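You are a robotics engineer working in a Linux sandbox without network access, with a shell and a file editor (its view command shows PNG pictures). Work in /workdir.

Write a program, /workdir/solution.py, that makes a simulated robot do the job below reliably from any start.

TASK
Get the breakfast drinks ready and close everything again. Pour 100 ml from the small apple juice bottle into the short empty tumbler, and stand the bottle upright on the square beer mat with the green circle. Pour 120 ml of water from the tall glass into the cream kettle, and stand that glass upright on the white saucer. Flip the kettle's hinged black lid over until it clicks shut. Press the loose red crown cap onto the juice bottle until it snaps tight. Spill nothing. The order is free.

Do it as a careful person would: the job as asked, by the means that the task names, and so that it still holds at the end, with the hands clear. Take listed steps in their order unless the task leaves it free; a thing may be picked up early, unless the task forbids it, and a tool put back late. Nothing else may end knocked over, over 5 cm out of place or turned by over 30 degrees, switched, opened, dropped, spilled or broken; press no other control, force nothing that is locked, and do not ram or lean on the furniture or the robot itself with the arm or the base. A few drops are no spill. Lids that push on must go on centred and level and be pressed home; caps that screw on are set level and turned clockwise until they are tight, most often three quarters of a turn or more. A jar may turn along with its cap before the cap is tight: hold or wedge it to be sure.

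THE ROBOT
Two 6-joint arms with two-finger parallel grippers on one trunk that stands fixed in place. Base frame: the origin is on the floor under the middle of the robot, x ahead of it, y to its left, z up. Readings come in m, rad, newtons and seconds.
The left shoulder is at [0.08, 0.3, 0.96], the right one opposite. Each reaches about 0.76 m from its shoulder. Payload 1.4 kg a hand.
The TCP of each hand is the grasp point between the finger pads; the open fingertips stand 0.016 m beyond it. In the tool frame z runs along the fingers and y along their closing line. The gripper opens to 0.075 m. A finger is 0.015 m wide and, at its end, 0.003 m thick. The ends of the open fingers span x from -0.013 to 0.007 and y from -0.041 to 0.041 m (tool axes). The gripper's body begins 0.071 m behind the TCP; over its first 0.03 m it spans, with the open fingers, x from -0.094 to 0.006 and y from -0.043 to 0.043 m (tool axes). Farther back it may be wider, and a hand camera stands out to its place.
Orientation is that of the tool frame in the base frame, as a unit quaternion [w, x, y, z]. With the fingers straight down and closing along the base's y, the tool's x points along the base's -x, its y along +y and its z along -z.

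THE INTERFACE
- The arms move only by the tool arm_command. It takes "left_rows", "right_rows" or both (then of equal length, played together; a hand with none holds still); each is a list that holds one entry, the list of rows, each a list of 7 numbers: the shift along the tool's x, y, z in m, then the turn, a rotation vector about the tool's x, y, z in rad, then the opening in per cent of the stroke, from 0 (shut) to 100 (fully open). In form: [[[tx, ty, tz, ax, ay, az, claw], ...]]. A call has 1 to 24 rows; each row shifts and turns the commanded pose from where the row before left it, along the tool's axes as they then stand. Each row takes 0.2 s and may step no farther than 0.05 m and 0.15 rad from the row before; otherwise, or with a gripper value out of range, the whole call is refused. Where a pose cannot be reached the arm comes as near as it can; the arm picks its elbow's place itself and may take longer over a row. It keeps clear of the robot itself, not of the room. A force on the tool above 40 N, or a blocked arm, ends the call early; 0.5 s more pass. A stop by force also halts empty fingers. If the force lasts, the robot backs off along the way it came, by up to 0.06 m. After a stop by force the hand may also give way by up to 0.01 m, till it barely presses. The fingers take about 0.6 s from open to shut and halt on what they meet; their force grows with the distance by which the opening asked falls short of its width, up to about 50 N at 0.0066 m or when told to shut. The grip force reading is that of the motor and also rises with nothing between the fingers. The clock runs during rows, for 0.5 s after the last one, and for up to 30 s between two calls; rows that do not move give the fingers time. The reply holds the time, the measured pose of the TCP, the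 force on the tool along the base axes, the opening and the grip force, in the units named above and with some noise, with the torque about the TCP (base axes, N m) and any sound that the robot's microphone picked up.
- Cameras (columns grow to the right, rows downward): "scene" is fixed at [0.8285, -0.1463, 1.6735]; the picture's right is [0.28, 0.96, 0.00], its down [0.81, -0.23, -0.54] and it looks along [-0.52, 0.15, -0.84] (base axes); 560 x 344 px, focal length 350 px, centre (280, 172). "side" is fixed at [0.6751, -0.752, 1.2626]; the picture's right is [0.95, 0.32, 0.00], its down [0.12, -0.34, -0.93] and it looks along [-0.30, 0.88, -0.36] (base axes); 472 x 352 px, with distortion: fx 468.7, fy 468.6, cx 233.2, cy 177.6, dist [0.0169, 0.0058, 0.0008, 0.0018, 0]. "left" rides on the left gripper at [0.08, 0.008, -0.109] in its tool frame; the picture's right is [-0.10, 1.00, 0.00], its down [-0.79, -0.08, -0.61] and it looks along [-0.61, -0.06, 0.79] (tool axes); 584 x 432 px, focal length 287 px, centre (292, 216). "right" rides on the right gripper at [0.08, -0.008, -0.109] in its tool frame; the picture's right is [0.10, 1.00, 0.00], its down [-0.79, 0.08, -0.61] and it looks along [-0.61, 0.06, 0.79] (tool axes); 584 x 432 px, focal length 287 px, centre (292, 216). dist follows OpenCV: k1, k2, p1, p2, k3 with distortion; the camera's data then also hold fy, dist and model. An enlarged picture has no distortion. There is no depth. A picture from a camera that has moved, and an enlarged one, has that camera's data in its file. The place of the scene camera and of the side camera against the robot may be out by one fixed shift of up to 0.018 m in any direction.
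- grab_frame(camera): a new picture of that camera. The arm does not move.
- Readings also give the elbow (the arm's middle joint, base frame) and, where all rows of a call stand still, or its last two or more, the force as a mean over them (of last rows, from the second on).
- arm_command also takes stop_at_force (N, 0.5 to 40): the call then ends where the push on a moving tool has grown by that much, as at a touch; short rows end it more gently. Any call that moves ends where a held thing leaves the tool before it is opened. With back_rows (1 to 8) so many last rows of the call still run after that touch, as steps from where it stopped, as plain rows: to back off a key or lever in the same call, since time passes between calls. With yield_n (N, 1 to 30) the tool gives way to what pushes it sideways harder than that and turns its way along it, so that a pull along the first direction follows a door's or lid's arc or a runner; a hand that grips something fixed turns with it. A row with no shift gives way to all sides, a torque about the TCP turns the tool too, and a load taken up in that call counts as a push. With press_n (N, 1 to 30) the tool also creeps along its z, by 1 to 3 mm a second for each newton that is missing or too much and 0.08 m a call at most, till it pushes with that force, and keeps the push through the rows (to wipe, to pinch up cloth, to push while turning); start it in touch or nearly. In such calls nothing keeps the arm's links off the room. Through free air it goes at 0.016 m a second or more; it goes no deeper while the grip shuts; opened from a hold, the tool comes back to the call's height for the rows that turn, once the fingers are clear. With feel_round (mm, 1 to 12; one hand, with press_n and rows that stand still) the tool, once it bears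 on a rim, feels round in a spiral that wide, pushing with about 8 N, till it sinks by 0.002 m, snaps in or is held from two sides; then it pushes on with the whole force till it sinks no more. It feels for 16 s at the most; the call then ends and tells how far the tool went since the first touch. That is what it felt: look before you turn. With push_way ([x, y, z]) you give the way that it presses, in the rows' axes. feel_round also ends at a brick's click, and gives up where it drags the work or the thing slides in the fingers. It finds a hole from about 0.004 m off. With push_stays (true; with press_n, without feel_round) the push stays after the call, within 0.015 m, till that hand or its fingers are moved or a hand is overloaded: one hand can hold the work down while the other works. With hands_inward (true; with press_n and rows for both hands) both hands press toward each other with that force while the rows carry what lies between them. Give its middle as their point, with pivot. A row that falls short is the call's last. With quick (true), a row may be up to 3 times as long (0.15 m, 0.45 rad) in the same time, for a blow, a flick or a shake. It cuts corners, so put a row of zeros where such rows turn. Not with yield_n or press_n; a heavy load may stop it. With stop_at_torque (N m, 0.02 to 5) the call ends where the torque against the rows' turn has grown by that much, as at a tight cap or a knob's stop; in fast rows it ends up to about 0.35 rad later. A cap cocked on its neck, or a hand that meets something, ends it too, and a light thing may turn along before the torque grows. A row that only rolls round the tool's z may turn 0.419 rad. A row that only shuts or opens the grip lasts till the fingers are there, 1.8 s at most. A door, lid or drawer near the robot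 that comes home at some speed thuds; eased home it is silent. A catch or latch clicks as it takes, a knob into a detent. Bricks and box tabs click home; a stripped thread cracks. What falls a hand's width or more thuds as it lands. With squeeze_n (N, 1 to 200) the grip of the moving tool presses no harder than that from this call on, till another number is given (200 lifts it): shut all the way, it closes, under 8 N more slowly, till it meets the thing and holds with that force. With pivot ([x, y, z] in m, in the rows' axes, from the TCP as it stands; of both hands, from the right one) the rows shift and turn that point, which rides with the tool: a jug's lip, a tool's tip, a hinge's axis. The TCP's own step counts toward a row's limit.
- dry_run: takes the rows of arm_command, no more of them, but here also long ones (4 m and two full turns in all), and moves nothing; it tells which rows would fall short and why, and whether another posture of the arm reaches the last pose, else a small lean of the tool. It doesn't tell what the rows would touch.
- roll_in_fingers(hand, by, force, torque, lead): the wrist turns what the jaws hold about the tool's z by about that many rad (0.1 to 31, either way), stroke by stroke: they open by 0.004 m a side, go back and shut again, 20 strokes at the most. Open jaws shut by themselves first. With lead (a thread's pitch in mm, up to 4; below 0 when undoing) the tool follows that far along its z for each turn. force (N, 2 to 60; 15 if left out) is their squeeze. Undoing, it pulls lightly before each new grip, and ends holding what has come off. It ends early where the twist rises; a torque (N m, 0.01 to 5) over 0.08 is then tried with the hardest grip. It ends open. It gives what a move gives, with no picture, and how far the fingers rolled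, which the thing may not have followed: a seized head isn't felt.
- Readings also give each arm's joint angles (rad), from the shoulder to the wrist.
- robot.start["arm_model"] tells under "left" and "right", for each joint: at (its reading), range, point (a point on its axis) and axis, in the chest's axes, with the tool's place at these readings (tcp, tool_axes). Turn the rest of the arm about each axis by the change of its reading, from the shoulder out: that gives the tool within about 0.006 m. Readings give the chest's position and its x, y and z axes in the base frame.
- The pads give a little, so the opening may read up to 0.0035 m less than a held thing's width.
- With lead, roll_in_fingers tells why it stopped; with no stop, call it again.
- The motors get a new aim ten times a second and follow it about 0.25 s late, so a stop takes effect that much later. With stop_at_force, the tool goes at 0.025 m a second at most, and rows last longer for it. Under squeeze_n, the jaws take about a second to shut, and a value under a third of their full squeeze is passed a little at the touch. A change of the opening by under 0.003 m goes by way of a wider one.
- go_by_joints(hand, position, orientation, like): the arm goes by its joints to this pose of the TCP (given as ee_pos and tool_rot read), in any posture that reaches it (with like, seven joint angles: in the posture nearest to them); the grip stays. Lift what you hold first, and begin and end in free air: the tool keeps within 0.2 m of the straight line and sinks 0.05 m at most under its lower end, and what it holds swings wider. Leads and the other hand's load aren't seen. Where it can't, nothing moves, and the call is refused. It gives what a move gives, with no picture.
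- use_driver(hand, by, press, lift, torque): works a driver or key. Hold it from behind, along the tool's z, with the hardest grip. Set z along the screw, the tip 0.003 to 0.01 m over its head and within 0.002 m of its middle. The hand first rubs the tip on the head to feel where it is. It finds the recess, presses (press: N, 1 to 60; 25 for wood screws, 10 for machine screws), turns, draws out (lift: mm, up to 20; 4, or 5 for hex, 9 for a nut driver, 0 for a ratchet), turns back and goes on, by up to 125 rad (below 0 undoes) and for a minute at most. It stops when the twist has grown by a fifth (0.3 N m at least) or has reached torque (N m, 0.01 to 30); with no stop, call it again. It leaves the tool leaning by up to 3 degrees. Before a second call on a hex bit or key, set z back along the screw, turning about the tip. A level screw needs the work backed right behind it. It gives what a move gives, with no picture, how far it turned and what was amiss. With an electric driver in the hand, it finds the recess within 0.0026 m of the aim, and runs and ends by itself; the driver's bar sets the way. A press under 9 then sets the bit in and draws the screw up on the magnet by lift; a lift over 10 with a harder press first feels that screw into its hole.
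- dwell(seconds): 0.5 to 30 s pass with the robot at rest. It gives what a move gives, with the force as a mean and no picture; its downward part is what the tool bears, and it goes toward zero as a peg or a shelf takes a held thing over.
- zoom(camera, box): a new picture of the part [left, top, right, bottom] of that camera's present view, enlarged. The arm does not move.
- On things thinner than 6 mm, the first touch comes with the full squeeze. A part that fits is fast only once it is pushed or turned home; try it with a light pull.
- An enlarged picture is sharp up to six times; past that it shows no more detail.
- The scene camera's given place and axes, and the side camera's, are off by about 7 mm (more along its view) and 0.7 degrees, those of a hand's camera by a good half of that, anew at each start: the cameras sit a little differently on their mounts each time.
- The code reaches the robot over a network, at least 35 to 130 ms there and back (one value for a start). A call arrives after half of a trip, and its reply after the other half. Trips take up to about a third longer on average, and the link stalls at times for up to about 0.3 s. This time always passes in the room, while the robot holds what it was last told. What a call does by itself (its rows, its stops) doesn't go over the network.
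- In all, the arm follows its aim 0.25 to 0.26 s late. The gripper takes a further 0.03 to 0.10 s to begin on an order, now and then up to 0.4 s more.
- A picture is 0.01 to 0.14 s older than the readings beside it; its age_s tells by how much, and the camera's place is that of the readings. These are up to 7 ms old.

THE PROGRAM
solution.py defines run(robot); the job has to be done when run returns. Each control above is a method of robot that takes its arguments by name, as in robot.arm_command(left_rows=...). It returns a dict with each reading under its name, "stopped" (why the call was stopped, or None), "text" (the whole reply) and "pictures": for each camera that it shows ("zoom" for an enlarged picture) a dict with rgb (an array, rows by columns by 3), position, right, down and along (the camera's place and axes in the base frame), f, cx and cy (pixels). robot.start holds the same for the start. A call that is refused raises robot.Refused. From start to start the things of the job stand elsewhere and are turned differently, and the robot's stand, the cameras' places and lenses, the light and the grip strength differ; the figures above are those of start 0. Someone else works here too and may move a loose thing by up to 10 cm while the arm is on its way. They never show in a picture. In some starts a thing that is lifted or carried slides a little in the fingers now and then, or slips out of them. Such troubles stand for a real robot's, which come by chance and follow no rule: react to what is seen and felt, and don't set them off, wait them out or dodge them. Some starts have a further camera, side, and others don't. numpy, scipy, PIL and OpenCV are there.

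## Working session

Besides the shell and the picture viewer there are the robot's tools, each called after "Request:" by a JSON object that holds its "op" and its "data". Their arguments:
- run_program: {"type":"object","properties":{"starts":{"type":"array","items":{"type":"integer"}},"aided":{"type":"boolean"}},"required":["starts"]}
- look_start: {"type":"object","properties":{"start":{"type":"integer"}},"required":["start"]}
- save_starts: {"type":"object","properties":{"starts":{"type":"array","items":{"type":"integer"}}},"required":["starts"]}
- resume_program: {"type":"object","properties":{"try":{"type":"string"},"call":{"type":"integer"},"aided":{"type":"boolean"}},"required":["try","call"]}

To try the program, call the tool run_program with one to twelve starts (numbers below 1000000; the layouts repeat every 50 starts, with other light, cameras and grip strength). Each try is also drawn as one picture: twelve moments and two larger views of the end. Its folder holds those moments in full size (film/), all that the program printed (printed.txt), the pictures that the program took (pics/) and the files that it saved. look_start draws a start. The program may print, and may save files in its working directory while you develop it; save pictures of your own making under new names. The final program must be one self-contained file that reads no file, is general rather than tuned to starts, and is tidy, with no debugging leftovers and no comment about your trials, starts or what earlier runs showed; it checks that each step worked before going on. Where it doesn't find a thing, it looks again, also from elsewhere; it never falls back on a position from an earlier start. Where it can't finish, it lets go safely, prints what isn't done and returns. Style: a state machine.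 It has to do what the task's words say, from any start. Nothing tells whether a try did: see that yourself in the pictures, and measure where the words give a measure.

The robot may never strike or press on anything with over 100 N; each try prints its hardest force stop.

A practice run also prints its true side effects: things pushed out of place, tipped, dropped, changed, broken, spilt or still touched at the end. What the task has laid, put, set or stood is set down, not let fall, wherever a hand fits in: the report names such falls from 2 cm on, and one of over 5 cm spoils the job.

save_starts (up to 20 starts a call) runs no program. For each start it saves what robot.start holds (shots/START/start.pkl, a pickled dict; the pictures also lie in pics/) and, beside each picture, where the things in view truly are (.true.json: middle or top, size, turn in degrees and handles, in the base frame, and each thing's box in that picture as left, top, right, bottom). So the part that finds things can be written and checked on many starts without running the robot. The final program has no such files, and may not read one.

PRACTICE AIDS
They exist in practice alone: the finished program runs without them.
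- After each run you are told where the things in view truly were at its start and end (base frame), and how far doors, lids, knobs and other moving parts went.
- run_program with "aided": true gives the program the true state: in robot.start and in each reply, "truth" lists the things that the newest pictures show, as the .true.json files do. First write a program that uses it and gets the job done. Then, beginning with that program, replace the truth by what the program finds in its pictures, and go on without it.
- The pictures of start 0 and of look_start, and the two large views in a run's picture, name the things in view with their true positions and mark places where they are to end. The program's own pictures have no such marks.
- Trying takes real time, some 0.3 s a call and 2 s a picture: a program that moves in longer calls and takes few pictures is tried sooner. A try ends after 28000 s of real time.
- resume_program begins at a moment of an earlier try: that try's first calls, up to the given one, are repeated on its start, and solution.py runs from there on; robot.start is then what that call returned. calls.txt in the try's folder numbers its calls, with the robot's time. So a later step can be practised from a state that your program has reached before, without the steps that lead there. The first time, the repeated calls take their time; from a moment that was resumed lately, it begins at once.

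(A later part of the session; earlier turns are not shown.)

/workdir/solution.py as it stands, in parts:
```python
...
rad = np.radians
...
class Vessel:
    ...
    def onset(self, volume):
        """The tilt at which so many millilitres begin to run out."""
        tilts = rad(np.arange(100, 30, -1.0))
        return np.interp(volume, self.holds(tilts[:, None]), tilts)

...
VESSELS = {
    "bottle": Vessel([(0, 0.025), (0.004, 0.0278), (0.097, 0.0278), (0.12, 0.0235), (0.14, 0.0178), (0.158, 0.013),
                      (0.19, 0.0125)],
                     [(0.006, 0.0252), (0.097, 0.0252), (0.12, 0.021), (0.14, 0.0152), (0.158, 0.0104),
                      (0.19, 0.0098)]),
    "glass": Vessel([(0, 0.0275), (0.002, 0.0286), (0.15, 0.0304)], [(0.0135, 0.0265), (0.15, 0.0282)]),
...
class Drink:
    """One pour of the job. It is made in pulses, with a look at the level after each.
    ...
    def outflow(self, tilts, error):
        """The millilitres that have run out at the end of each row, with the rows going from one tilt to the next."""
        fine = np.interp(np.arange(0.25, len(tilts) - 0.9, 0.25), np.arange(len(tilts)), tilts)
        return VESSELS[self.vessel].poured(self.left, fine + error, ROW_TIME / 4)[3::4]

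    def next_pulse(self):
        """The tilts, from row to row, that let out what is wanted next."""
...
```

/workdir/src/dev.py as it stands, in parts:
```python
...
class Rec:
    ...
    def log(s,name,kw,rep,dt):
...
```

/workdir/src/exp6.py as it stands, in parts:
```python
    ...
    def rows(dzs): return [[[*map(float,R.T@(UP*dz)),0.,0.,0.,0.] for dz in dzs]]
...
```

```bash
cd /workdir && cat src/f_finding.py src/dev.py
```

```text
# ---------------------------------------------------------------------------------------------------------------
# Finding the things, and finding out from them where the cameras and the hands truly are.
# ---------------------------------------------------------------------------------------------------------------

ARM_SPREAD = np.r_[rad([0.6, 0.6, 0.6, 2, 2, 3]), [0.002] * 3, 0.0035, 0.0035, 0.005, rad([0.35] * 3)]
SCENE_SPREAD = np.r_[0.011, 0.011, 0.015, rad([0.6] * 3)]
PIVOT = 0.07 * UP
LEAST_SLANT = rad(25)


class Rig:
    """The true arms and camera mounts; the values tell, in standard deviations, how far they are off."""

    def __init__(self, home, values=np.zeros(36)):
        self.home, self.values, self.chains = home, values, {}
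        mounts = {"scene": values[30:] * SCENE_SPREAD}
        for hand, part in zip(SIDE, values[:30].reshape(2, 15) * ARM_SPREAD):
            shift = (Chain(hand).tool(home[hand]) - Chain(hand, part[:6]).tool(home[hand]))[:3, 3]
            self.chains[hand], mounts[hand] = Chain(hand, part[:6], shift + part[6:9]), part[9:]
        self.mounts = {name: pose(mount[:3], rot(mount[3:])) for name, mount in mounts.items()}

    def place(self, views):
        for name, mount in self.mounts.items():
            group = [view for view in views if view.name == name]
            if name in SIDE and group:
                for view, tool in zip(group, self.chains[name].tool(np.array([view.joints for view in group]))):
                    view.camera = tool @ view.on_tool @ mount
            else:
                for view in group:
                    view.camera = view.given @ mount


def calibrate(rig, things, sightings):
    """The rig and the things' poses that explain the sightings best, and the share of these that they do explain.

    A sighting holds a view, a thing's name, a point on that thing, the pixel where it shows and that pixel's doubt.
    """
    names, views = sorted({sighting[1] for sighting in sightings}), list({sighting[0]: 0 for sighting in sightings})
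    seen_in, seen, points, pixels, doubts = zip(*sightings)
    index = np.array([names.index(name) for name in seen])
    points = np.array([apply(things[name], [point])[0] for name, point in zip(seen, points)])
    centres, focals = np.array([view.centre for view in seen_in]), np.array([[view.focal] for view in seen_in])

    def shifts(values):
        return np.pad(values[36:].reshape(-1, 2) * 0.03, ((0, 0), (0, 1)))

    def misses(values):
        Rig(rig.home, values[:36]).place(views)
        cameras = np.array([view.camera for view in seen_in])
        local = ((points + shifts(values)[index] - cameras[:, :3, 3])[:, None] @ cameras[:, :3, :3])[:, 0]
        return (centres + focals * local[:, :2] / local[:, 2:] - pixels) / np.array(doubts)[:, None]

    values = np.r_[rig.values, np.zeros(2 * len(names))]
    for tolerance in (40, 20, 10, 5, 3, 3, 2, 2):
        miss = misses(values)
        slopes = np.array([(misses(values + 1e-4 * step) - miss).ravel() / 1e-4 for step in np.eye(len(values))])
        trusted = slopes * np.repeat(1 / (1 + (miss ** 2).sum(1) / tolerance ** 2) ** 2, 2)
        values -= np.linalg.solve(trusted @ slopes.T + np.eye(len(values)), trusted @ miss.ravel() + values)
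    fitting = np.mean(np.linalg.norm(misses(values), axis=1) < 3)
    moved = {name: shifted(things[name], shift) for name, shift in zip(names, shifts(values))}
    return Rig(rig.home, values[:36]), {**things, **moved}, fitting


def grid(reach, step):
    axes = [np.arange(-round(r / step), round(r / step) + 1) * step for r in reach]
    return np.stack(np.meshgrid(*axes), -1).reshape(-1, len(reach))


def fit(views, edges_of, frame, reach, blockers=NO_BALLS, finest=0.0006):
    """The pose near a frame that suits the views best, its edges' mean agreement, and how many views' worth showed.

    reach: how far to search along and about the frame's axes; turns count as arcs at the distance of PIVOT.
    """
    reach = np.array(reach, float)
    for step in [step for step in (0.007, 0.002, 0.0006, 0.0002) if finest <= step < reach.max() / 1.5]:
        moves = grid(reach, step)
        frames = frame @ pose(PIVOT + moves[:, :3], rot(moves[:, 3:] / PIVOT[2])) @ pose(-PIVOT)
        total = np.zeros((2, len(frames)))
        for view in views:
            edge_map = EdgeMap(view, frame[:3, 3], 0.4 * step, blockers)
            for part in np.array_split(np.arange(len(frames)), len(frames) // 800 + 1):
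                points, tangents, weights = edges_of(frames[part], view.camera[:3, 3], 18 if len(frames) > 3000 else 48)
                total[:, part] += np.array(edge_map.agreement(points, tangents, weights)) / weights.shape[-1]
        best = total[0].argmax()
        frame, (score, seen), reach = frames[best], total[:, best], np.minimum(reach, 1.3 * step)
    return frame, score / max(seen, 0.3), seen


def match(edge_map, name, frame, reach):
    """The shift in pixels by which a thing's outline suits a view best; its agreement and its share in sight."""
    edges, scale = outline(name, frame, edge_map.view.camera[:3, 3], 48), edge_map.view.scale(frame[:3, 3])
    step = 0.7 * max(1.0, 0.0007 * scale)
    shifts = grid([reach * scale] * 2, step)
    for _ in range(2):
        scores, seen = np.array(edge_map.agreement(*edges, shifts[:, None])) / max(edges[2].sum(), 1)
        shift, score, share = shifts[scores.argmax()], scores.max(), seen[scores.argmax()]
        shifts = shift + grid([step] * 2, step / 7)
    return shift, score, share


def image_shift(edge_map, name, frame, reach):
    """By how many pixels a thing's outline lies off in a view, or None if it does not show well within reach."""
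    shift, score, share = match(edge_map, name, frame, reach)
    return shift if share > 0.5 and score > 0.35 * share else None


def presence(name, frame, views, blockers):
    """The summed agreement and share in sight of a thing's outline; each view may be off by its camera's error."""
    total = np.zeros(2)
    for view in views:
        edge_map = EdgeMap(view, frame[:3, 3], 0.0007, blockers)
        total += match(edge_map, name, frame, 0.008 if view.name in SIDE else 0.005)[1:]
    return total


def sightings_of(name, frame, views, blockers):
    middle = UP * (VESSELS[name].height * 0.6 if name in VESSELS else DISCS[name][1])
    place = apply(frame, [middle])[0]
    for view in views:
        if view.inside(view.project(place)):
            reach = 0.006 if view.name in SIDE else 0.02
            shift = image_shift(EdgeMap(view, place, 0.0007, blockers), name, frame, reach)
            if shift is not None:
                yield view, name, middle, view.project(place) + shift, max(0.5, 0.0008 * view.scale(place))


def end_shifts(edge_map, name, frame):
    """By how many pixels the foot and the mouth of a vessel lie off in a view, or None unless both show well.

    Each has an outer and an inner edge; both have to match, lest one be taken for the other.
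    """
    vessel, view = VESSELS[name], edge_map.view
    shift = image_shift(edge_map, name, frame, 0.01)
    if shift is None:
        return None
    near = bearing(seen_from(frame, view.camera[:3, 3])) + np.linspace(-1.4, 1.4, 32)
    all_round = np.arange(48) * np.pi / 24
    foot = [circle(radius, height, near) for height, radius in (vessel.outer[1], vessel.inner[0])]
    mouth = [circle(radius, vessel.height, all_round) for radius in (vessel.mouth, vessel.bores[-1])]
    steps, ends = grid([0.01, 0.01], 0.00025), []
    shifts = shift + view.scale(frame[:3, 3]) * steps
    for rings, least in ((foot, 0.38), (mouth, 0.24)):
        outer, inner = (edge_map.agreement(*joined(frame, [ring]), shifts[:, None])[0] / ring[2].size for ring in rings)
        scores = (outer + inner + 2 * np.minimum(outer, inner)) / 4
        best = (scores - 4000 * (steps ** 2).sum(-1)).argmax()
        if scores[best] < least:
            return None
        ends.append(shifts[best])
    return ends


def read_volume(name, frame, views, span, blockers):
    """The millilitres in an upright vessel by where the liquid's surface shows between foot and mouth, or None.

    Views from nearly straight above are left out. A rival level gets the benefit of the doubt where it is hidden.
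    """
    vessel = VESSELS[name]
    levels = np.arange(vessel.inner[0, 0] + 0.004, vessel.height - 0.012, 0.00025)
    levels = levels[(vessel.volume(levels) > span[0]) & (vessel.volume(levels) < span[1])]
    ring, tangents, weights = circle(1, 0, np.arange(72) * np.pi / 36)
    points = apply(frame, levels[:, None] * UP)[:, None] + vessel.bore(levels)[:, None, None] * ring
    scores, seen = np.zeros((2, len(levels)))
    for view in [view for view in views if unit(view.camera[:3, 3] - frame[:3, 3])[2] < np.cos(LEAST_SLANT)]:
        edge_map = EdgeMap(view, frame[:3, 3], 0.0003, blockers)
        ends = end_shifts(edge_map, name, frame)
        if ends is not None:
            shifts = ends[0] + (ends[1] - ends[0]) * levels[:, None, None] / vessel.height
            scores, seen = (scores, seen) + np.array(edge_map.agreement(points, tangents, weights, shifts)) / len(ring)
    best = scores.argmax()
    rival = (scores + np.maximum(seen[best] - seen, 0) / 2)[np.abs(levels - levels[best]) > 0.004].max(initial=0)
    say('      level', name, dump('level', name=name, views=views, frame=frame, span=span, blockers=blockers), [v.name for v in views], '%.4f %.1f ml q %.2f seen %.2f rival %.2f' % (levels[best], vessel.volume(levels[best]), scores[best] / max(seen[best], 0.01), seen[best], rival / max(scores[best], 0.01)))
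    if seen[best] > 0.5 and scores[best] > max(0.1 + 0.35 * seen[best], 1.2 * rival):
        return float(vessel.volume(levels[best]))
    return None


import pickle,time
LOG=[]
LAST={}
TRUE={}
OUT=open('out.txt','w')
np.set_printoptions(precision=4,suppress=True,linewidth=200)
def say(*a): print('[%d]'%(len(LOG)-1),*a,file=OUT,flush=True)
class Rec:
    def __init__(s,robot): s.r=robot; s.start=robot.start; s.Refused=robot.Refused; s.T=TRUE; s.log('start',{},robot.start,0)
    def log(s,name,kw,rep,dt):
        e={k:v for k,v in rep.items() if k!='pictures'}
        e['pictures']={c:{k:v for k,v in p.items() if k!='rgb'} for c,p in rep.get('pictures',{}).items()}
        LAST.update(e)
        for t in rep.get('truth') or []:
            o=s.T.get(t['name']); s.T[t['name']]=t
            if o and 'centre' in t and np.linalg.norm(np.subtract(o['centre'],t['centre']))>0.004 and t['name'] not in s.carried(): say('   !!! MOVED',t['name'],o['centre'],t['centre'],name)
        LOG.append((name,kw,e,dt))
        with open('log.pkl','ab') as f: pickle.dump(LOG[-1],f)
        extra=[l for l in rep['text'].split('\n') if not l.startswith(('left','right','chest','time','taken')) and 'its own' not in l]
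        extra=[l for l in extra if not l.startswith("stops so far")]
        if extra or rep.get("stopped"): say('   REPLY',name,rep.get('stopped'),extra)
    def carried(s):
        out=['kettle lid']
        for n in ('bottle','glass','cap'):
            t=s.T.get(NAMES[n])
            if t and any(np.linalg.norm(np.subtract(LAST[h+'_ee_pos'],t['centre']))<0.05 and LAST[h+'_width']<0.065 for h in SIDE): out.append(NAMES[n])
        return out
    def __getattr__(s,name):
        def f(**kw):
            t=time.time(); rep=getattr(s.r,name)(**kw); s.log(name,kw,rep,time.time()-t); return rep
        return f
_init=View.__init__
def _tag(s,name,picture): _init(s,name,picture); s.index=len(LOG)-1
View.__init__=_tag
def dump(kind,**kw):
    kw['views']=[{k:v for k,v in vars(v).items() if k!='rgb'} for v in kw.get('views',[])]
    with open('dump.pkl','ab') as f: pickle.dump(dict(kw,kind=kind,call=len(LOG)-1,truth=dict(TRUE)),f)
    return ''
NAMES={'bottle':'apple juice bottle','tumbler':'whisky tumbler','mat':'beer mat','cap':'crown cap','glass':'highball glass','kettle':'kettle','saucer':'left saucer'}
def things_of(T):
    out={}
    for n,m in NAMES.items():
        if m not in T: continue
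        t=T[m]; p=np.array([*t['centre'][:2],t['foot_top_z'][0]]); y=rad(t['yaw'])
        if n=='kettle': p-=0.0315*heading(y)
        out[n]=pose(p,rot_about(2,y))
    return out
KETTLES={0: [0.508, -0.222], 1: [0.553, -0.143], 2: [0.656, -0.026], 3: [0.544, -0.112], 4: [0.623, -0.1], 5: [0.621, -0.121], 6: [0.632, -0.082], 7: [0.591, -0.15], 8: [0.595, -0.08], 9: [0.672, -0.23], 10: [0.61, -0.106], 11: [0.6, -0.177], 12: [0.631, -0.192], 13: [0.6, -0.09], 14: [0.576, -0.099], 15: [0.679, -0.178], 16: [0.57, -0.066], 17: [0.593, -0.188], 18: [0.629, -0.091], 19: [0.563, -0.166], 20: [0.64, -0.093], 21: [0.63, -0.093], 22: [0.607, -0.122], 23: [0.589, -0.194], 24: [0.499, -0.134], 25: [0.595, -0.126], 26: [0.538, -0.239], 27: [0.576, -0.104], 28: [0.614, -0.167], 29: [0.561, -0.178], 30: [0.601, -0.138], 31: [0.485, -0.142], 32: [0.593, -0.207], 33: [0.702, -0.139], 34: [0.595, -0.095]}
def which_start(T):
    c=np.array(T['kettle']['centre'][:2]); return min(KETTLES,key=lambda s:np.linalg.norm(c-KETTLES[s]))
def wrap(a): return (a+np.pi)%(2*np.pi)-np.pi
def mm(v): return (np.array(v,float)*1e3).round(1).tolist()
def true_error(name,frame,full=False):
    t=TRUE.get(NAMES[name])
    if not t: return None
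    h={'kettle':0,'mat':0,'saucer':0,'cap':0.004}.get(name) if name not in ('bottle','glass','tumbler') else VESSELS[name].height/2
    c=np.array(t['centre'],float)-(0.0315*heading(rad(t['yaw'])) if name=='kettle' else 0)
    e=mm(apply(frame,[[0,0,h]])[0]-c); tilt=np.degrees(np.arccos(min(1,frame[2,2])))
    if name=='kettle': return e[:2]+[round(float(np.degrees(wrap(bearing(frame[:3,0])-rad(t['yaw'])))),1)]
    return e+['tilt %.1f/%s'%(tilt,t.get('tilt'))] if full or tilt>0.01 else e[:2]
def cap_offset():
    c,b=TRUE.get('crown cap'),TRUE.get(NAMES['bottle'])
    return c and b and (mm(np.subtract(c['centre'],b['centre'])-[0,0,0.099]),c.get('tilt'),b.get('tilt'))
#END
```

```bash
cd /workdir && cat tools/mk.sh && tools/mk.sh && cat > /tmp/sens.py <<'E'
import sys; sys.path.insert(0,'/workdir')
import os; os.chdir('/tmp')
exec(open('/workdir/solution.py').read())
for name,rec,amt,fp,flow,rt,mt,content in (("glass","kettle",120,90,28,54,85,195),("bottle","tumbler",100,72,24,69,96,219)):
  for poured in (0,amt-45,amt-30,amt-20,amt-12,amt-7):
    d=Drink(name,rec,"mat",amount=amt,first_pulse=fp,flow=flow,ready_tilt=rad(rt),most_tilt=rad(mt),content=content,poured=poured,pulses=int(poured>0))
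    p=d.next_pulse()
    print(name,poured,'rows',len(p),'peak %.1f'%np.degrees(p.max()),'onset %.1f'%np.degrees(VESSELS[name].onset(d.left)),[round(d.outflow(p,rad(e))[-1],1) for e in (-3,-2,-1,0,1,2,3)])
E
OMP_NUM_THREADS=1 python3 /tmp/sens.py; grep -n "glass\|pour plan\|ready\|REPLY" runs/059_start73/out.txt | cut -c1-220 | sed -n 1,80p
```

```text
#!/bin/bash
/workdir/tools/build.sh a_geometry.py b_things.py c_planning.py d_arm.py e_views.py f_finding.py g_table.py dev.py h_job.py "$@"
glass 0 rows 24 peak 79.1 onset 61.8 [np.float64(64.1), np.float64(72.6), np.float64(81.2), np.float64(90.0), np.float64(98.8), np.float64(107.6), np.float64(116.4)]
glass 75 rows 16 peak 82.5 onset 72.1 [np.float64(23.7), np.float64(30.5), np.float64(37.6), np.float64(45.0), np.float64(52.5), np.float64(60.1), np.float64(67.7)]
glass 90 rows 13 peak 82.8 onset 73.7 [np.float64(13.2), np.float64(18.3), np.float64(23.9), np.float64(30.0), np.float64(36.4), np.float64(43.0), np.float64(49.7)]
glass 100 rows 12 peak 82.4 onset 74.9 [np.float64(6.7), np.float64(10.5), np.float64(15.0), np.float64(20.0), np.float64(25.5), np.float64(31.3), np.float64(37.3)]
glass 108 rows 11 peak 81.9 onset 75.8 [np.float64(2.7), np.float64(5.1), np.float64(8.2), np.float64(12.0), np.float64(16.3), np.float64(21.1), np.float64(26.2)]
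glass 113 rows 11 peak 81.5 onset 76.3 [np.float64(1.3), np.float64(3.1), np.float64(5.7), np.float64(9.0), np.float64(12.9), np.float64(17.3), np.float64(22.2)]
bottle 0 rows 23 peak 88.6 onset 77.2 [np.float64(39.5), np.float64(49.7), np.float64(60.6), np.float64(72.0), np.float64(83.8), np.float64(95.9), np.float64(108.2)]
bottle 55 rows 17 peak 90.7 onset 82.4 [np.float64(18.5), np.float64(26.6), np.float64(35.5), np.float64(45.0), np.float64(54.9), np.float64(65.2), np.float64(75.7)]
bottle 70 rows 14 peak 90.7 onset 83.5 [np.float64(10.0), np.float64(15.8), np.float64(22.6), np.float64(30.0), np.float64(38.0), np.float64(46.4), np.float64(55.2)]
bottle 80 rows 12 peak 90.8 onset 84.2 [np.float64(5.6), np.float64(9.6), np.float64(14.4), np.float64(20.0), np.float64(26.2), np.float64(32.9), np.float64(40.0)]
bottle 88 rows 11 peak 90.3 onset 84.8 [np.float64(2.2), np.float64(4.6), np.float64(7.9), np.float64(12.0), np.float64(16.7), np.float64(22.1), np.float64(27.9)]
bottle 93 rows 11 peak 89.8 onset 85.2 [np.float64(0.9), np.float64(2.7), np.float64(5.5), np.float64(9.0), np.float64(13.3), np.float64(18.2), np.float64(23.8)]
5:[28]       locate glass  ['scene', 'left', 'left', 'left', 'left', 'left', 'right', 'right', 'right', 'right', 'right'] reach 0.34 moved [-74.6, -71.4, 0.0] q 0.68 seen 10.33 err None
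8:[35]    survey fitting 0.89 of 63 {'cap': None, 'mat': None, 'saucer': None, 'kettle': None, 'glass': None, 'tumbler': None, 'bottle': None}
11:[40]    lookout glass right merit -0.13 [ 0.4302 -0.0659  0.943 ]
12:[43]       level glass  ['scene', 'right'] 0.0988 195.7 ml q 0.77 seen 2.00 rival 0.31
14:[43]    order glass [22.1, 25.6]
17:[43] STATE check_drink glass t 88.4
20:[45]       locate glass  ['scene'] reach 0.035 moved [-1.2, -0.6, 0.0] q 0.79 seen 0.82 err None
21:[45]       presence glass q 0.76 seen 0.82 ratio 1.00
27:[47] STATE take_vessel glass t 88.4
30:[48]    plan glass right [22.1] [4.9, 0.0, 109.1] pitch 10
31:[51]       locate glass  ['scene', 'right'] reach 0.035 moved [-1.4, 0.6, 0.0] q 0.59 seen 1.44 err None
32:[51]       presence glass q 0.56 seen 1.44 ratio 1.01
33:[55]       locate glass  ['scene', 'right'] reach 0.035 moved [-0.6, 0.0, 0.0] q 0.61 seen 1.54 err None
34:[55]       presence glass q 0.58 seen 1.52 ratio 1.00
35:[57]    grasp glass width 0.0593 tool err [0.7, 0.4, 0.0]
36:[57] STATE lift_vessel glass t 131.9
41:[63]       grip glass  swing 0 slide 0 q 0.68 seen 0.85 err None
42:[63] STATE carry_to_receiver glass t 136.1
49:[66]    pour plan [22.0] way/turn [106. -72.] [143.2, -9.4]
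50:[68] STATE pour_pulse glass t 145.2
55:[74]    before ready: tool err [0.9, -0.2, 0.8] tilt miss 0.03
56:[75]    ready: tool err [-0.2, 0.9, -3.2] tilt miss -0.06 true err None
57:[75]    PULSE glass start 54.0 peak 79.01 rows 23 error 0.00 expect 90.0 from 195.7
58:[78]       grip glass  swing -2 slide 0 q 0.62 seen 0.65 err None
59:[80]       level glass  ['scene'] 0.0633 112.3 ml q 0.60 seen 1.00 rival 0.32
60:[80]    POURED glass 83.4 (expected 84.8) error now -0.13
61:[80] STATE carry_to_receiver glass t 162.3
68:[83]    pour plan [21.5] way/turn [103. -73.] [148.2, -4.6]
69:[84] STATE pour_pulse glass t 165.6
74:[93]    before ready: tool err [1.3, -0.1, -0.8] tilt miss -0.08
75:[94]    ready: tool err [0.6, 0.1, -0.1] tilt miss 0.06 true err None
76:[94]    PULSE glass start 65.0 peak 82.40 rows 14 error -0.13 expect 36.6 from 112.3
77:[97]       grip glass  swing -6 slide 0 q 0.58 seen 0.69 err None
78:[99]       level glass  ['scene'] 0.0420 63.7 ml q 0.69 seen 1.00 rival 0.23
79:[99]    POURED glass 132.0 (expected 112.1) error now 0.86
80:[99] STATE carry_to_stand glass t 183.5
88:[104]       grip glass  swing -4 slide 0 q 0.51 seen 0.82 err None
92:[113] STATE clear_hands glass t 197.0
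93:[115] STATE choose glass t 203.6
94:[115] STATE check_drink glass t 203.6
101:[119]       locate glass  ['scene'] reach 0.035 moved [0.8, -3.8, 0.0] q 0.73 seen 0.83 err None
102:[119]       presence glass q 0.68 seen 0.83 ratio 0.99
103:[120]    lookout glass left merit -0.13 [ 0.3589 -0.0852  0.9277]
104:[123]    lookout glass right merit -0.22 [ 0.3306 -0.226   0.9482]
105:[126]       level glass  ['scene', 'left', 'right'] 0.0423 64.3 ml q 0.72 seen 2.57 rival 0.54
106:[126]    CHECKED glass 131.42427302570985 was 132.0
108:[126] STATE clear_hands glass t 224.4
109:[126] STATE choose glass t 224.4
117:[130]       locate glass  ['scene'] reach 0.035 moved [0.8, -3.8, 0.0] q 0.73 seen 0.83 err None
118:[130]       presence glass q 0.68 seen 0.83 ratio 0.99
124:[136]    REPLY arm_command None ['heard: click']
134:[144]       locate glass  ['scene'] reach 0.035 moved [3.2, -4.4, 0.0] q 0.72 seen 1.00 err None
135:[144]       presence glass q 0.68 seen 1.00 ratio 0.98
159:[167]       locate glass  ['scene'] reach 0.035 moved [3.2, -4.4, 0.0] q 0.70 seen 1.00 err None
160:[167]       presence glass q 0.66 seen 1.00 ratio 0.98
161:[167]    pour plan [33.4] way/turn [-49.  73.] [52.1, 4.4]
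167:[174]    before ready: tool err [0.3, 0.7, 6.0] tilt miss -0.05
168:[175]    ready: tool err [0.1, 0.5, 0.4] tilt miss 0.28 true err None
178:[183]       locate glass  ['scene'] reach 0.035 moved [3.2, -4.4, 0.0] q 0.71 seen 1.00 err None
179:[183]       presence glass q 0.68 seen 1.00 ratio 0.98
180:[183]    pour plan [33.4] way/turn [-49.  73.] [52.1, 4.4]
186:[192]    before ready: tool err [0.5, 0.9, 6.1] tilt miss 0.20
187:[193]    ready: tool err [0.0, -0.1, -0.6] tilt miss 0.02 true err None
197:[201]       locate glass  ['scene'] reach 0.035 moved [3.2, -4.4, 0.0] q 0.71 seen 1.00 err None
198:[201]       presence glass q 0.68 seen 1.00 ratio 0.98
199:[201]    pour plan [33.4] way/turn [-49.  73.] [52.1, 4.4]
205:[210]    before ready: tool err [0.4, 0.3, 4.5] tilt miss -0.22
206:[211]    ready: tool err [-1.8, 0.5, -0.0] tilt miss 0.16 true err None
216:[219]       locate glass  ['scene'] reach 0.035 moved [3.2, -4.4, 0.0] q 0.72 seen 1.00 err None
217:[219]       presence glass q 0.68 seen 1.00 ratio 0.98
230:[235]       locate glass  ['scene'] reach 0.035 moved [2.6, -4.4, 0.0] q 0.72 seen 1.00 err None
231:[235]       presence glass q 0.68 seen 1.00 ratio 0.99
248:[249]       locate glass  ['scene'] reach 0.035 moved [2.6, -4.4, 0.0] q 0.72 seen 1.00 err None
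249:[249]       presence glass q 0.68 seen 1.00 ratio 0.99
281:[285]    REPLY arm_command None ['heard: snap']
286:[290] STATE check_drink glass t 418.4
291:[293]       locate glass  ['scene'] reach 0.035 moved [2.6, -4.4, 0.0] q 0.72 seen 1.00 err None
292:[293]       presence glass q 0.68 seen 1.00 ratio 0.99
296:[294] STATE clear_hands glass t 418.4
297:[294] STATE choose glass t 418.4
```

```bash
cd /workdir && cat tools/lib.py | head -40; cat > /tmp/pt.py <<'E'
import glob,re,sys,pickle
import numpy as np
def load(r):
    L=[]
    with open(r+'/log.pkl','rb') as f:
        while True:
            try: L.append(pickle.load(f))
            except EOFError: return L
for r in sorted(sum([glob.glob('/workdir/runs/'+p) for p in sys.argv[2:]],[])):
    T=open(r+'/out.txt').read().split('\n'); name=sys.argv[1]; L=load(r); line=r.split('/')[-1].replace('_start',':')
    for l in T:
        w=l.split()
        if 'PULSE '+name in l:
            i=int(w[0][1:-1]); n,kw,e,_=L[i+1]; rows=list(kw.values())[0][0]; hand=list(kw)[0].split('_')[0]
            line+=' | n%d dt%+.2f j5 %.0f want%s'%(len(rows),e['time']-L[i][2]['time']-0.2*len(rows)-0.5,np.degrees(L[i][2][hand+'_joint angles'][5]),w[12])
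        elif 'POURED '+name in l: line+=' =>%s(%s'%(w[3],w[5])
    print(line)
E
python3 /tmp/pt.py glass '059_*' '060_*'; python3 /tmp/pt.py bottle '059_*' '060_*'
```

```text
import sys,os; sys.path.insert(0,'/workdir/tools')
from runio import load,pics
from mont import mont
from truth import truth,start
import pickle,glob,time
for _f in os.environ.get('MODS','a_geometry b_things c_planning d_arm e_views f_finding g_table h_job').split():
    exec(compile(open('/workdir/src/%s.py'%_f).read(),_f,'exec'))
np.set_printoptions(precision=2,suppress=True,linewidth=220)
_d=open('/workdir/src/dev.py').read()
exec(_d[_d.index('NAMES='):_d.index('#END')])
def say(*a): pass
TRUE={};LAST={}
def rd(r,h):
    w,x,y,z=r[h+'_tool_rot']; return pose(r[h+'_ee_pos'],Rotation.from_quat([x,y,z,w]).as_matrix())
def dots(im,px,col=(0,255,255),k=1,r=1):
    for u in np.reshape(px,(-1,2)):
        if np.all(np.abs(u)<5000): cv2.circle(im,tuple(int(v) for v in ((u+0.5)*k-0.5)*16),int(r*16),col,-1,cv2.LINE_AA,4)
    return im
def survey_views(run):
    P=pics(run); V=[]; st=load(run)[0][2]
    for p in P:
        if p['i']==0: continue
        v=View(p['cam'],p); v.zoomed=p['zoom']; v.state=p['state']
        if v.name in SIDE:
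            r=rd(p['state'],v.name); v.joints=Chain(v.name).joints(r); v.on_tool=np.linalg.inv(r)@v.given
        B=[]
        for h in SIDE:
            c,r=Chain(h).balls(Chain(h).joints(rd(p['state'],h)),hand_balls(p['state'][h+'_width'])); B.append(np.column_stack([c,r]))
        v.robot_balls=np.vstack(B); V.append(v)
    return V,{h:Chain(h).joints(rd(st,h)) for h in SIDE}
def dumps(run,kind):
    f='/workdir/runs/%s/dump.pkl'%run
    if not os.path.exists(f): return
    from PIL import Image
    L=load(run); fh=open(f,'rb')
    while True:
        try: e=pickle.load(fh)
        except Exception: break
        if e['kind']!=kind: continue
        V=[]
059:150 | n23 dt+0.50 j5 110 want90.0 =>90.3(90.0) | n13 dt+0.20 j5 104 want29.7 =>124.7(120.0)
059:53 | n23 dt+0.40 j5 81 want90.0 =>90.8(90.0) | n13 dt+0.20 j5 86 want29.1 =>120.6(120.0)
059:55 | n23 dt+0.30 j5 94 want90.0 =>93.2(90.0) | n13 dt+0.30 j5 100 want26.8 =>121.8(120.0)
059:57 | n23 dt+0.50 j5 88 want90.0 =>88.6(90.0) | n14 dt+0.20 j5 94 want31.4 =>119.0(120.0)
059:66 | n23 dt+0.30 j5 80 want90.0 =>86.8(90.0) | n15 dt+0.30 j5 86 want33.2 =>108.7(120.0) | n12 dt+0.20 j5 87 want11.3 =>111.5(120.0) | n12 dt+0.20 j5 87 want9.0 =>119.5(120.5)
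059:68 | n23 dt+0.30 j5 92 want90.0 =>77.0(79.2) | n19 dt+0.40 j5 118 want43.0 =>132.6(124.5)
059:70 | n23 dt+0.30 j5 74 want90.0 =>82.8(90.0) | n19 dt+0.30 j5 69 want37.2 =>121.2(120.0)
059:73 | n23 dt+0.30 j5 78 want90.0 =>83.4(84.8) | n16 dt+0.20 j5 91 want36.6 =>132.0(112.1)
059:76 | n23 dt+0.20 j5 71 want90.0 =>94.9(90.0) | n13 dt+0.10 j5 62 want25.1 =>122.9(120.0)
059:79 | n23 dt+0.40 j5 69 want90.0 =>78.7(70.0) | n18 dt+0.30 j5 134 want41.3 =>114.9(114.0)
059:81 | n23 dt+0.30 j5 100 want90.0 =>93.7(90.0) | n13 dt+0.40 j5 93 want26.3 =>120.6(120.0)
059:84 | n23 dt+0.30 j5 113 want90.0 =>87.4(95.3) | n18 dt+0.10 j5 118 want32.6 =>124.0(120.0)
060:101 | n24 dt+0.80 j5 105 want90.0 =>87.4(90.0) | n17 dt+0.30 j5 100 want32.6 =>120.6(120.0)
060:119 | n24 dt+0.30 j5 59 want90.0 =>87.4(90.0) | n18 dt+0.20 j5 54 want32.6 =>120.6(120.0)
060:132 | n24 dt+0.50 j5 129 want90.0 =>85.1(84.5) | n16 dt+0.20 j5 121 want34.9 =>119.5(120.0)
060:66 | n24 dt+0.40 j5 77 want90.0 =>82.8(90.0) | n17 dt+0.30 j5 83 want37.2 =>117.8(120.0)
060:68 | n23 dt+0.60 j5 93 want90.0 =>74.1(90.0) | n19 dt+0.50 j5 66 want45.9 =>132.6(124.8)
060:73 | n23 dt+0.30 j5 79 want90.0 =>85.1(84.7) | n15 dt+0.20 j5 91 want34.9 =>124.0(120.0)
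060:76 | n23 dt+0.30 j5 94 want90.0 =>86.8(90.0) | n15 dt+0.10 j5 102 want33.2 =>111.5(109.6) | n12 dt+0.10 j5 109 want9.0 =>118.4(120.5)
060:79 | n23 dt+0.40 j5 77 want90.0 =>93.2(90.0) | n14 dt+0.30 j5 84 want26.8 =>124.0(116.4)
059:150 | n22 dt+0.30 j5 99 want72.0 =>68.4(72.0) | n14 dt+0.20 j5 101 want31.6 =>99.7(100.0)
059:53 | n22 dt+0.30 j5 95 want72.0 =>73.1(72.0) | n13 dt+0.20 j5 96 want26.9 =>98.8(100.0)
059:55 | n22 dt+0.30 j5 83 want72.0 =>72.2(72.0) | n13 dt+0.10 j5 79 want27.8 =>103.6(104.7)
059:57 | n22 dt+0.30 j5 121 want72.0 =>72.2(72.0) | n13 dt+0.30 j5 123 want27.8 =>96.8(100.0)
059:66 | n22 dt+0.30 j5 85 want72.0 =>68.4(72.0) | n14 dt+0.20 j5 87 want31.6 =>96.8(100.0)
059:68 | n22 dt+0.30 j5 110 want72.0 =>65.6(72.0) | n14 dt+0.30 j5 115 want34.4 =>104.5(100.0)
059:70 | n22 dt+0.50 j5 84 want72.0 =>65.6(65.1) | n14 dt+0.30 j5 89 want34.4 =>102.6(105.2)
059:73 | n22 dt+0.40 j5 83 want72.0 =>68.4(72.0) | n14 dt+0.20 j5 81 want31.6 =>83.5(95.1) | n10 dt+0.20 j5 78 want16.5 =>97.8(97.1)
059:76 | n22 dt+0.30 j5 80 want72.0 =>70.3(65.1) | n13 dt+0.20 j5 75 want29.7 =>96.8(100.0)
059:79 | n22 dt+0.30 j5 121 want72.0 =>75.9(72.0) | n12 dt+0.30 j5 123 want24.1 =>102.6(100.0)
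059:81 | n22 dt+0.40 j5 89 want72.0 =>72.2(72.0) | n13 dt+0.40 j5 86 want27.8 =>98.8(100.0)
059:84 | n22 dt+0.50 j5 98 want72.0 =>69.3(72.0) | n13 dt+0.20 j5 95 want30.7 =>100.7(100.0)
060:101 | n22 dt+0.70 j5 74 want72.0 =>65.6(72.0) | n14 dt+0.20 j5 71 want34.4 =>98.8(100.0)
060:119 | n22 dt+0.30 j5 58 want72.0 =>76.9(72.0) | n12 dt+0.20 j5 56 want23.1 =>96.8(100.0)
060:132 | n22 dt+0.30 j5 87 want72.0 =>63.7(72.0) | n15 dt+0.20 j5 97 want36.3 =>104.5(100.0)
060:66 | n22 dt+0.30 j5 98 want72.0 =>71.2(72.0) | n13 dt+0.30 j5 100 want28.8 =>99.7(100.0)
060:68 | n22 dt+0.30 j5 117 want72.0 =>75.9(72.0) | n12 dt+0.10 j5 122 want24.1 =>104.5(100.0)
060:73 | n22 dt+0.40 j5 87 want72.0 =>50.7(51.9) | n17 dt+0.20 j5 77 want49.3 =>85.4(106.0) | n10 dt+0.40 j5 79 want14.6 =>96.8(97.4)
060:76 | n22 dt+0.30 j5 92 want72.0 =>53.5(58.0) | n17 dt+0.20 j5 100 want46.5 =>99.7(100.0)
060:79 | n22 dt+0.50 j5 85 want72.0 =>68.4(72.0) | n14 dt+0.30 j5 82 want31.6 =>97.8(95.1)
```

```bash
cd /workdir && cat > /tmp/pt2.py <<'E'
exec(open('/tmp/pt.py').read().split('for r in')[0])
for r in sorted(sum([glob.glob('/workdir/runs/'+p) for p in sys.argv[2:]],[])):
    T=open(r+'/out.txt').read().split('\n'); name=sys.argv[1]; L=load(r); k=0
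    for l in T:
        w=l.split()
        if 'PULSE '+name in l:
            i=int(w[0][1:-1]); n,kw,e,_=L[i+1]; rows=np.array(list(kw.values())[0][0]); k+=1
            line='%s %s/%d '%(r.split('/')[-1].replace('_start',':'),w[8],len(rows))+' '.join('%.1f'%a for a in np.degrees(np.linalg.norm(rows[:,3:6],axis=1)))
        elif 'POURED '+name in l and k>1: print(line,' =>%s(%s'%(w[3],w[5]))
E
python3 /tmp/pt2.py glass '059_*' '060_*'; python3 /tmp/pt2.py bottle '059_*' | head -8
```

```text
059:150 12/13 4.6 4.6 4.5 0.8 0.8 0.8 0.8 4.5 4.5 8.2 8.1 8.1 8.2  =>124.7(120.0)
059:53 12/13 4.7 4.6 4.5 0.8 0.8 0.8 0.8 4.4 4.4 8.3 8.1 8.2 8.2  =>120.6(120.0)
059:55 12/13 4.5 4.4 4.4 0.7 0.7 0.8 0.8 4.3 4.3 8.1 8.2 8.0 7.9  =>121.8(120.0)
059:57 13/14 4.4 4.4 4.4 0.7 0.7 0.7 0.7 0.7 4.3 4.3 8.1 8.1 8.1 8.2  =>119.0(120.0)
059:66 13/15 4.5 4.5 4.4 0.7 0.7 0.7 0.7 0.7 4.4 4.4 8.2 8.1 8.1 4.2 4.2  =>108.7(120.0)
059:66 10/12 4.3 4.2 4.2 0.6 0.6 4.4 4.4 8.2 8.0 8.1 4.2 4.2  =>111.5(120.0)
059:66 10/12 4.2 4.0 4.0 0.5 0.5 4.4 4.4 8.3 8.1 8.2 4.4 4.4  =>119.5(120.5)
059:68 15/19 4.6 4.2 4.3 0.7 0.7 0.7 0.7 0.7 0.7 0.7 4.2 4.2 8.2 4.3 4.3 4.2 4.2 4.2 4.2  =>132.6(124.5)
059:70 14/19 4.6 4.2 4.5 0.7 0.7 0.7 0.7 0.7 0.7 4.3 4.3 4.2 4.2 4.2 4.2 4.4 4.4 4.5 4.5  =>121.2(120.0)
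059:73 14/16 4.6 4.4 4.4 0.7 0.7 0.7 0.7 0.7 0.7 4.4 4.4 8.1 8.1 8.2 4.3 4.3  =>132.0(112.1)
059:76 11/13 4.6 4.6 4.6 0.9 0.9 1.0 4.2 4.2 8.1 4.2 4.2 7.9 8.0  =>122.9(120.0)
059:79 14/18 4.5 4.4 4.6 0.8 0.8 0.8 0.8 0.8 0.8 4.2 4.2 8.3 4.4 4.4 4.3 4.3 4.3 4.3  =>114.9(114.0)
059:81 12/13 4.6 4.4 4.4 0.7 0.7 0.7 0.7 4.3 4.3 8.1 7.8 7.8 7.7  =>120.6(120.0)
059:84 13/18 4.2 4.5 4.5 0.7 0.7 0.8 0.8 0.8 4.3 4.3 4.2 4.2 4.2 4.2 4.3 4.3 4.3 4.3  =>124.0(120.0)
060:101 13/17 4.6 4.4 4.4 0.7 0.7 0.7 0.7 0.7 4.2 4.2 4.2 4.2 8.1 4.2 4.2 4.9 4.9  =>120.6(120.0)
060:119 13/18 4.4 4.6 4.6 0.7 0.6 0.8 0.8 0.8 4.5 4.5 4.3 4.3 4.2 4.2 4.3 4.3 4.3 4.3  =>120.6(120.0)
060:132 13/16 4.8 4.6 4.5 0.7 0.7 0.7 0.7 0.7 4.6 4.6 8.3 8.3 4.2 4.2 4.3 4.3  =>119.5(120.0)
060:66 14/17 4.6 4.4 4.4 0.7 0.7 0.7 0.7 0.7 0.7 4.5 4.5 8.3 8.1 4.2 4.2 4.7 4.7  =>117.8(120.0)
060:68 15/19 4.7 4.2 4.5 0.7 0.7 0.7 0.7 0.8 0.8 0.8 4.4 4.4 4.2 4.2 4.3 4.3 4.3 4.3 7.9  =>132.6(124.8)
060:73 13/15 4.5 4.5 4.5 0.8 0.8 0.8 0.8 0.8 4.4 4.4 8.2 8.1 8.3 4.3 4.3  =>124.0(120.0)
060:76 13/15 4.6 4.4 4.4 0.7 0.7 0.7 0.7 0.7 4.3 4.3 8.2 8.1 8.1 4.2 4.2  =>111.5(109.6)
060:76 10/12 4.0 4.0 4.0 0.5 0.5 4.2 4.2 7.9 7.8 8.3 4.6 4.6  =>118.4(120.5)
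060:79 12/14 4.5 4.4 4.4 0.7 0.7 0.7 0.7 4.4 4.4 8.1 7.9 8.1 4.4 4.4  =>124.0(116.4)
059:150 14/14 4.7 4.3 4.2 0.4 0.4 0.4 0.4 0.4 0.4 7.2 6.8 6.8 6.7 6.6  =>99.7(100.0)
059:53 13/13 4.5 4.2 4.2 0.4 0.4 0.4 0.4 0.4 7.1 6.7 6.7 6.6 6.5  =>98.8(100.0)
059:55 13/13 4.6 4.3 4.3 0.4 0.4 0.4 0.4 0.4 7.2 6.8 6.8 6.7 6.7  =>103.6(104.7)
059:57 13/13 4.4 4.2 4.2 0.4 0.4 0.4 0.4 0.4 7.5 6.7 6.7 6.6 6.8  =>96.8(100.0)
059:66 14/14 4.6 4.2 4.2 0.3 0.3 0.3 0.3 0.3 0.3 6.8 6.7 6.8 6.7 6.8  =>96.8(100.0)
059:68 14/14 4.6 4.3 4.3 0.4 0.4 0.4 0.4 0.4 0.4 7.5 6.9 6.9 6.9 6.9  =>104.5(100.0)
059:70 14/14 4.6 4.4 4.3 0.4 0.4 0.4 0.4 0.4 0.4 7.0 6.8 6.8 6.7 6.6  =>102.6(105.2)
059:73 14/14 4.7 4.2 4.2 0.4 0.4 0.4 0.4 0.4 0.4 7.1 6.7 6.8 6.7 6.7  =>83.5(95.1)
```

```bash
cd /workdir && ls runs/059_start73 | head -30; cat runs/059_start73/printed.txt; grep -l "ml" runs/059_start73/*.txt; ls runs | tail -30; cat /tmp/k2.py
```

```text
calls.txt
dump.pkl
film
film.png
log.pkl
out.txt
pics
printed.txt
solution.py
All done.
Poured 98 ml of 100 ml into the tumbler.
Poured 132 ml of 120 ml into the kettle.
runs/059_start73/out.txt
runs/059_start73/printed.txt
057_start118
057_start119
057_start120
057_start132
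058_start101
058_start124
058_start132
058_start51
058_start74
058_start82
059_start150
059_start53
059_start55
059_start57
059_start66
059_start68
059_start70
059_start73
059_start76
059_start79
059_start81
059_start84
060_start101
060_start119
060_start132
060_start66
060_start68
060_start73
060_start76
060_start79
exec(open('/workdir/tools/lib.py').read())
from PIL import Image
import glob
ims=[]
for pat in sys.argv[1:]:
  for r in sorted(glob.glob('/workdir/runs/'+pat)):
    run=r.split('/')[-1]; L=open(r+'/out.txt').read().split('\n')
    pulses=[i for i,l in enumerate(L) if 'PULSE glass' in l]
    if not pulses: continue
    plan=[l for l in L[:pulses[0]] if 'pour plan' in l][-1]; last=int(L[pulses[-1]][1:L[pulses[-1]].index(']')])
    E=[e for e in dumps(run,'locate') if e['name']=='kettle' and e['call']>last]
    if not E: continue
    e=E[min(1,len(E)-1)]; v=e['views'][0]; im=cv2.resize(v.rgb[:,80:480],(380,327)); cv2.putText(im,'%s %s'%(run[4:],plan[plan.index('turn')+5:]),(5,20),0,0.5,(0,0,255),2); ims.append(im)
ims+=[ims[0]*0]*(-len(ims)%4)
Image.fromarray(np.vstack([np.hstack(ims[k:k+4]) for k in range(0,len(ims),4)])).save('/workdir/view/m.png')
```

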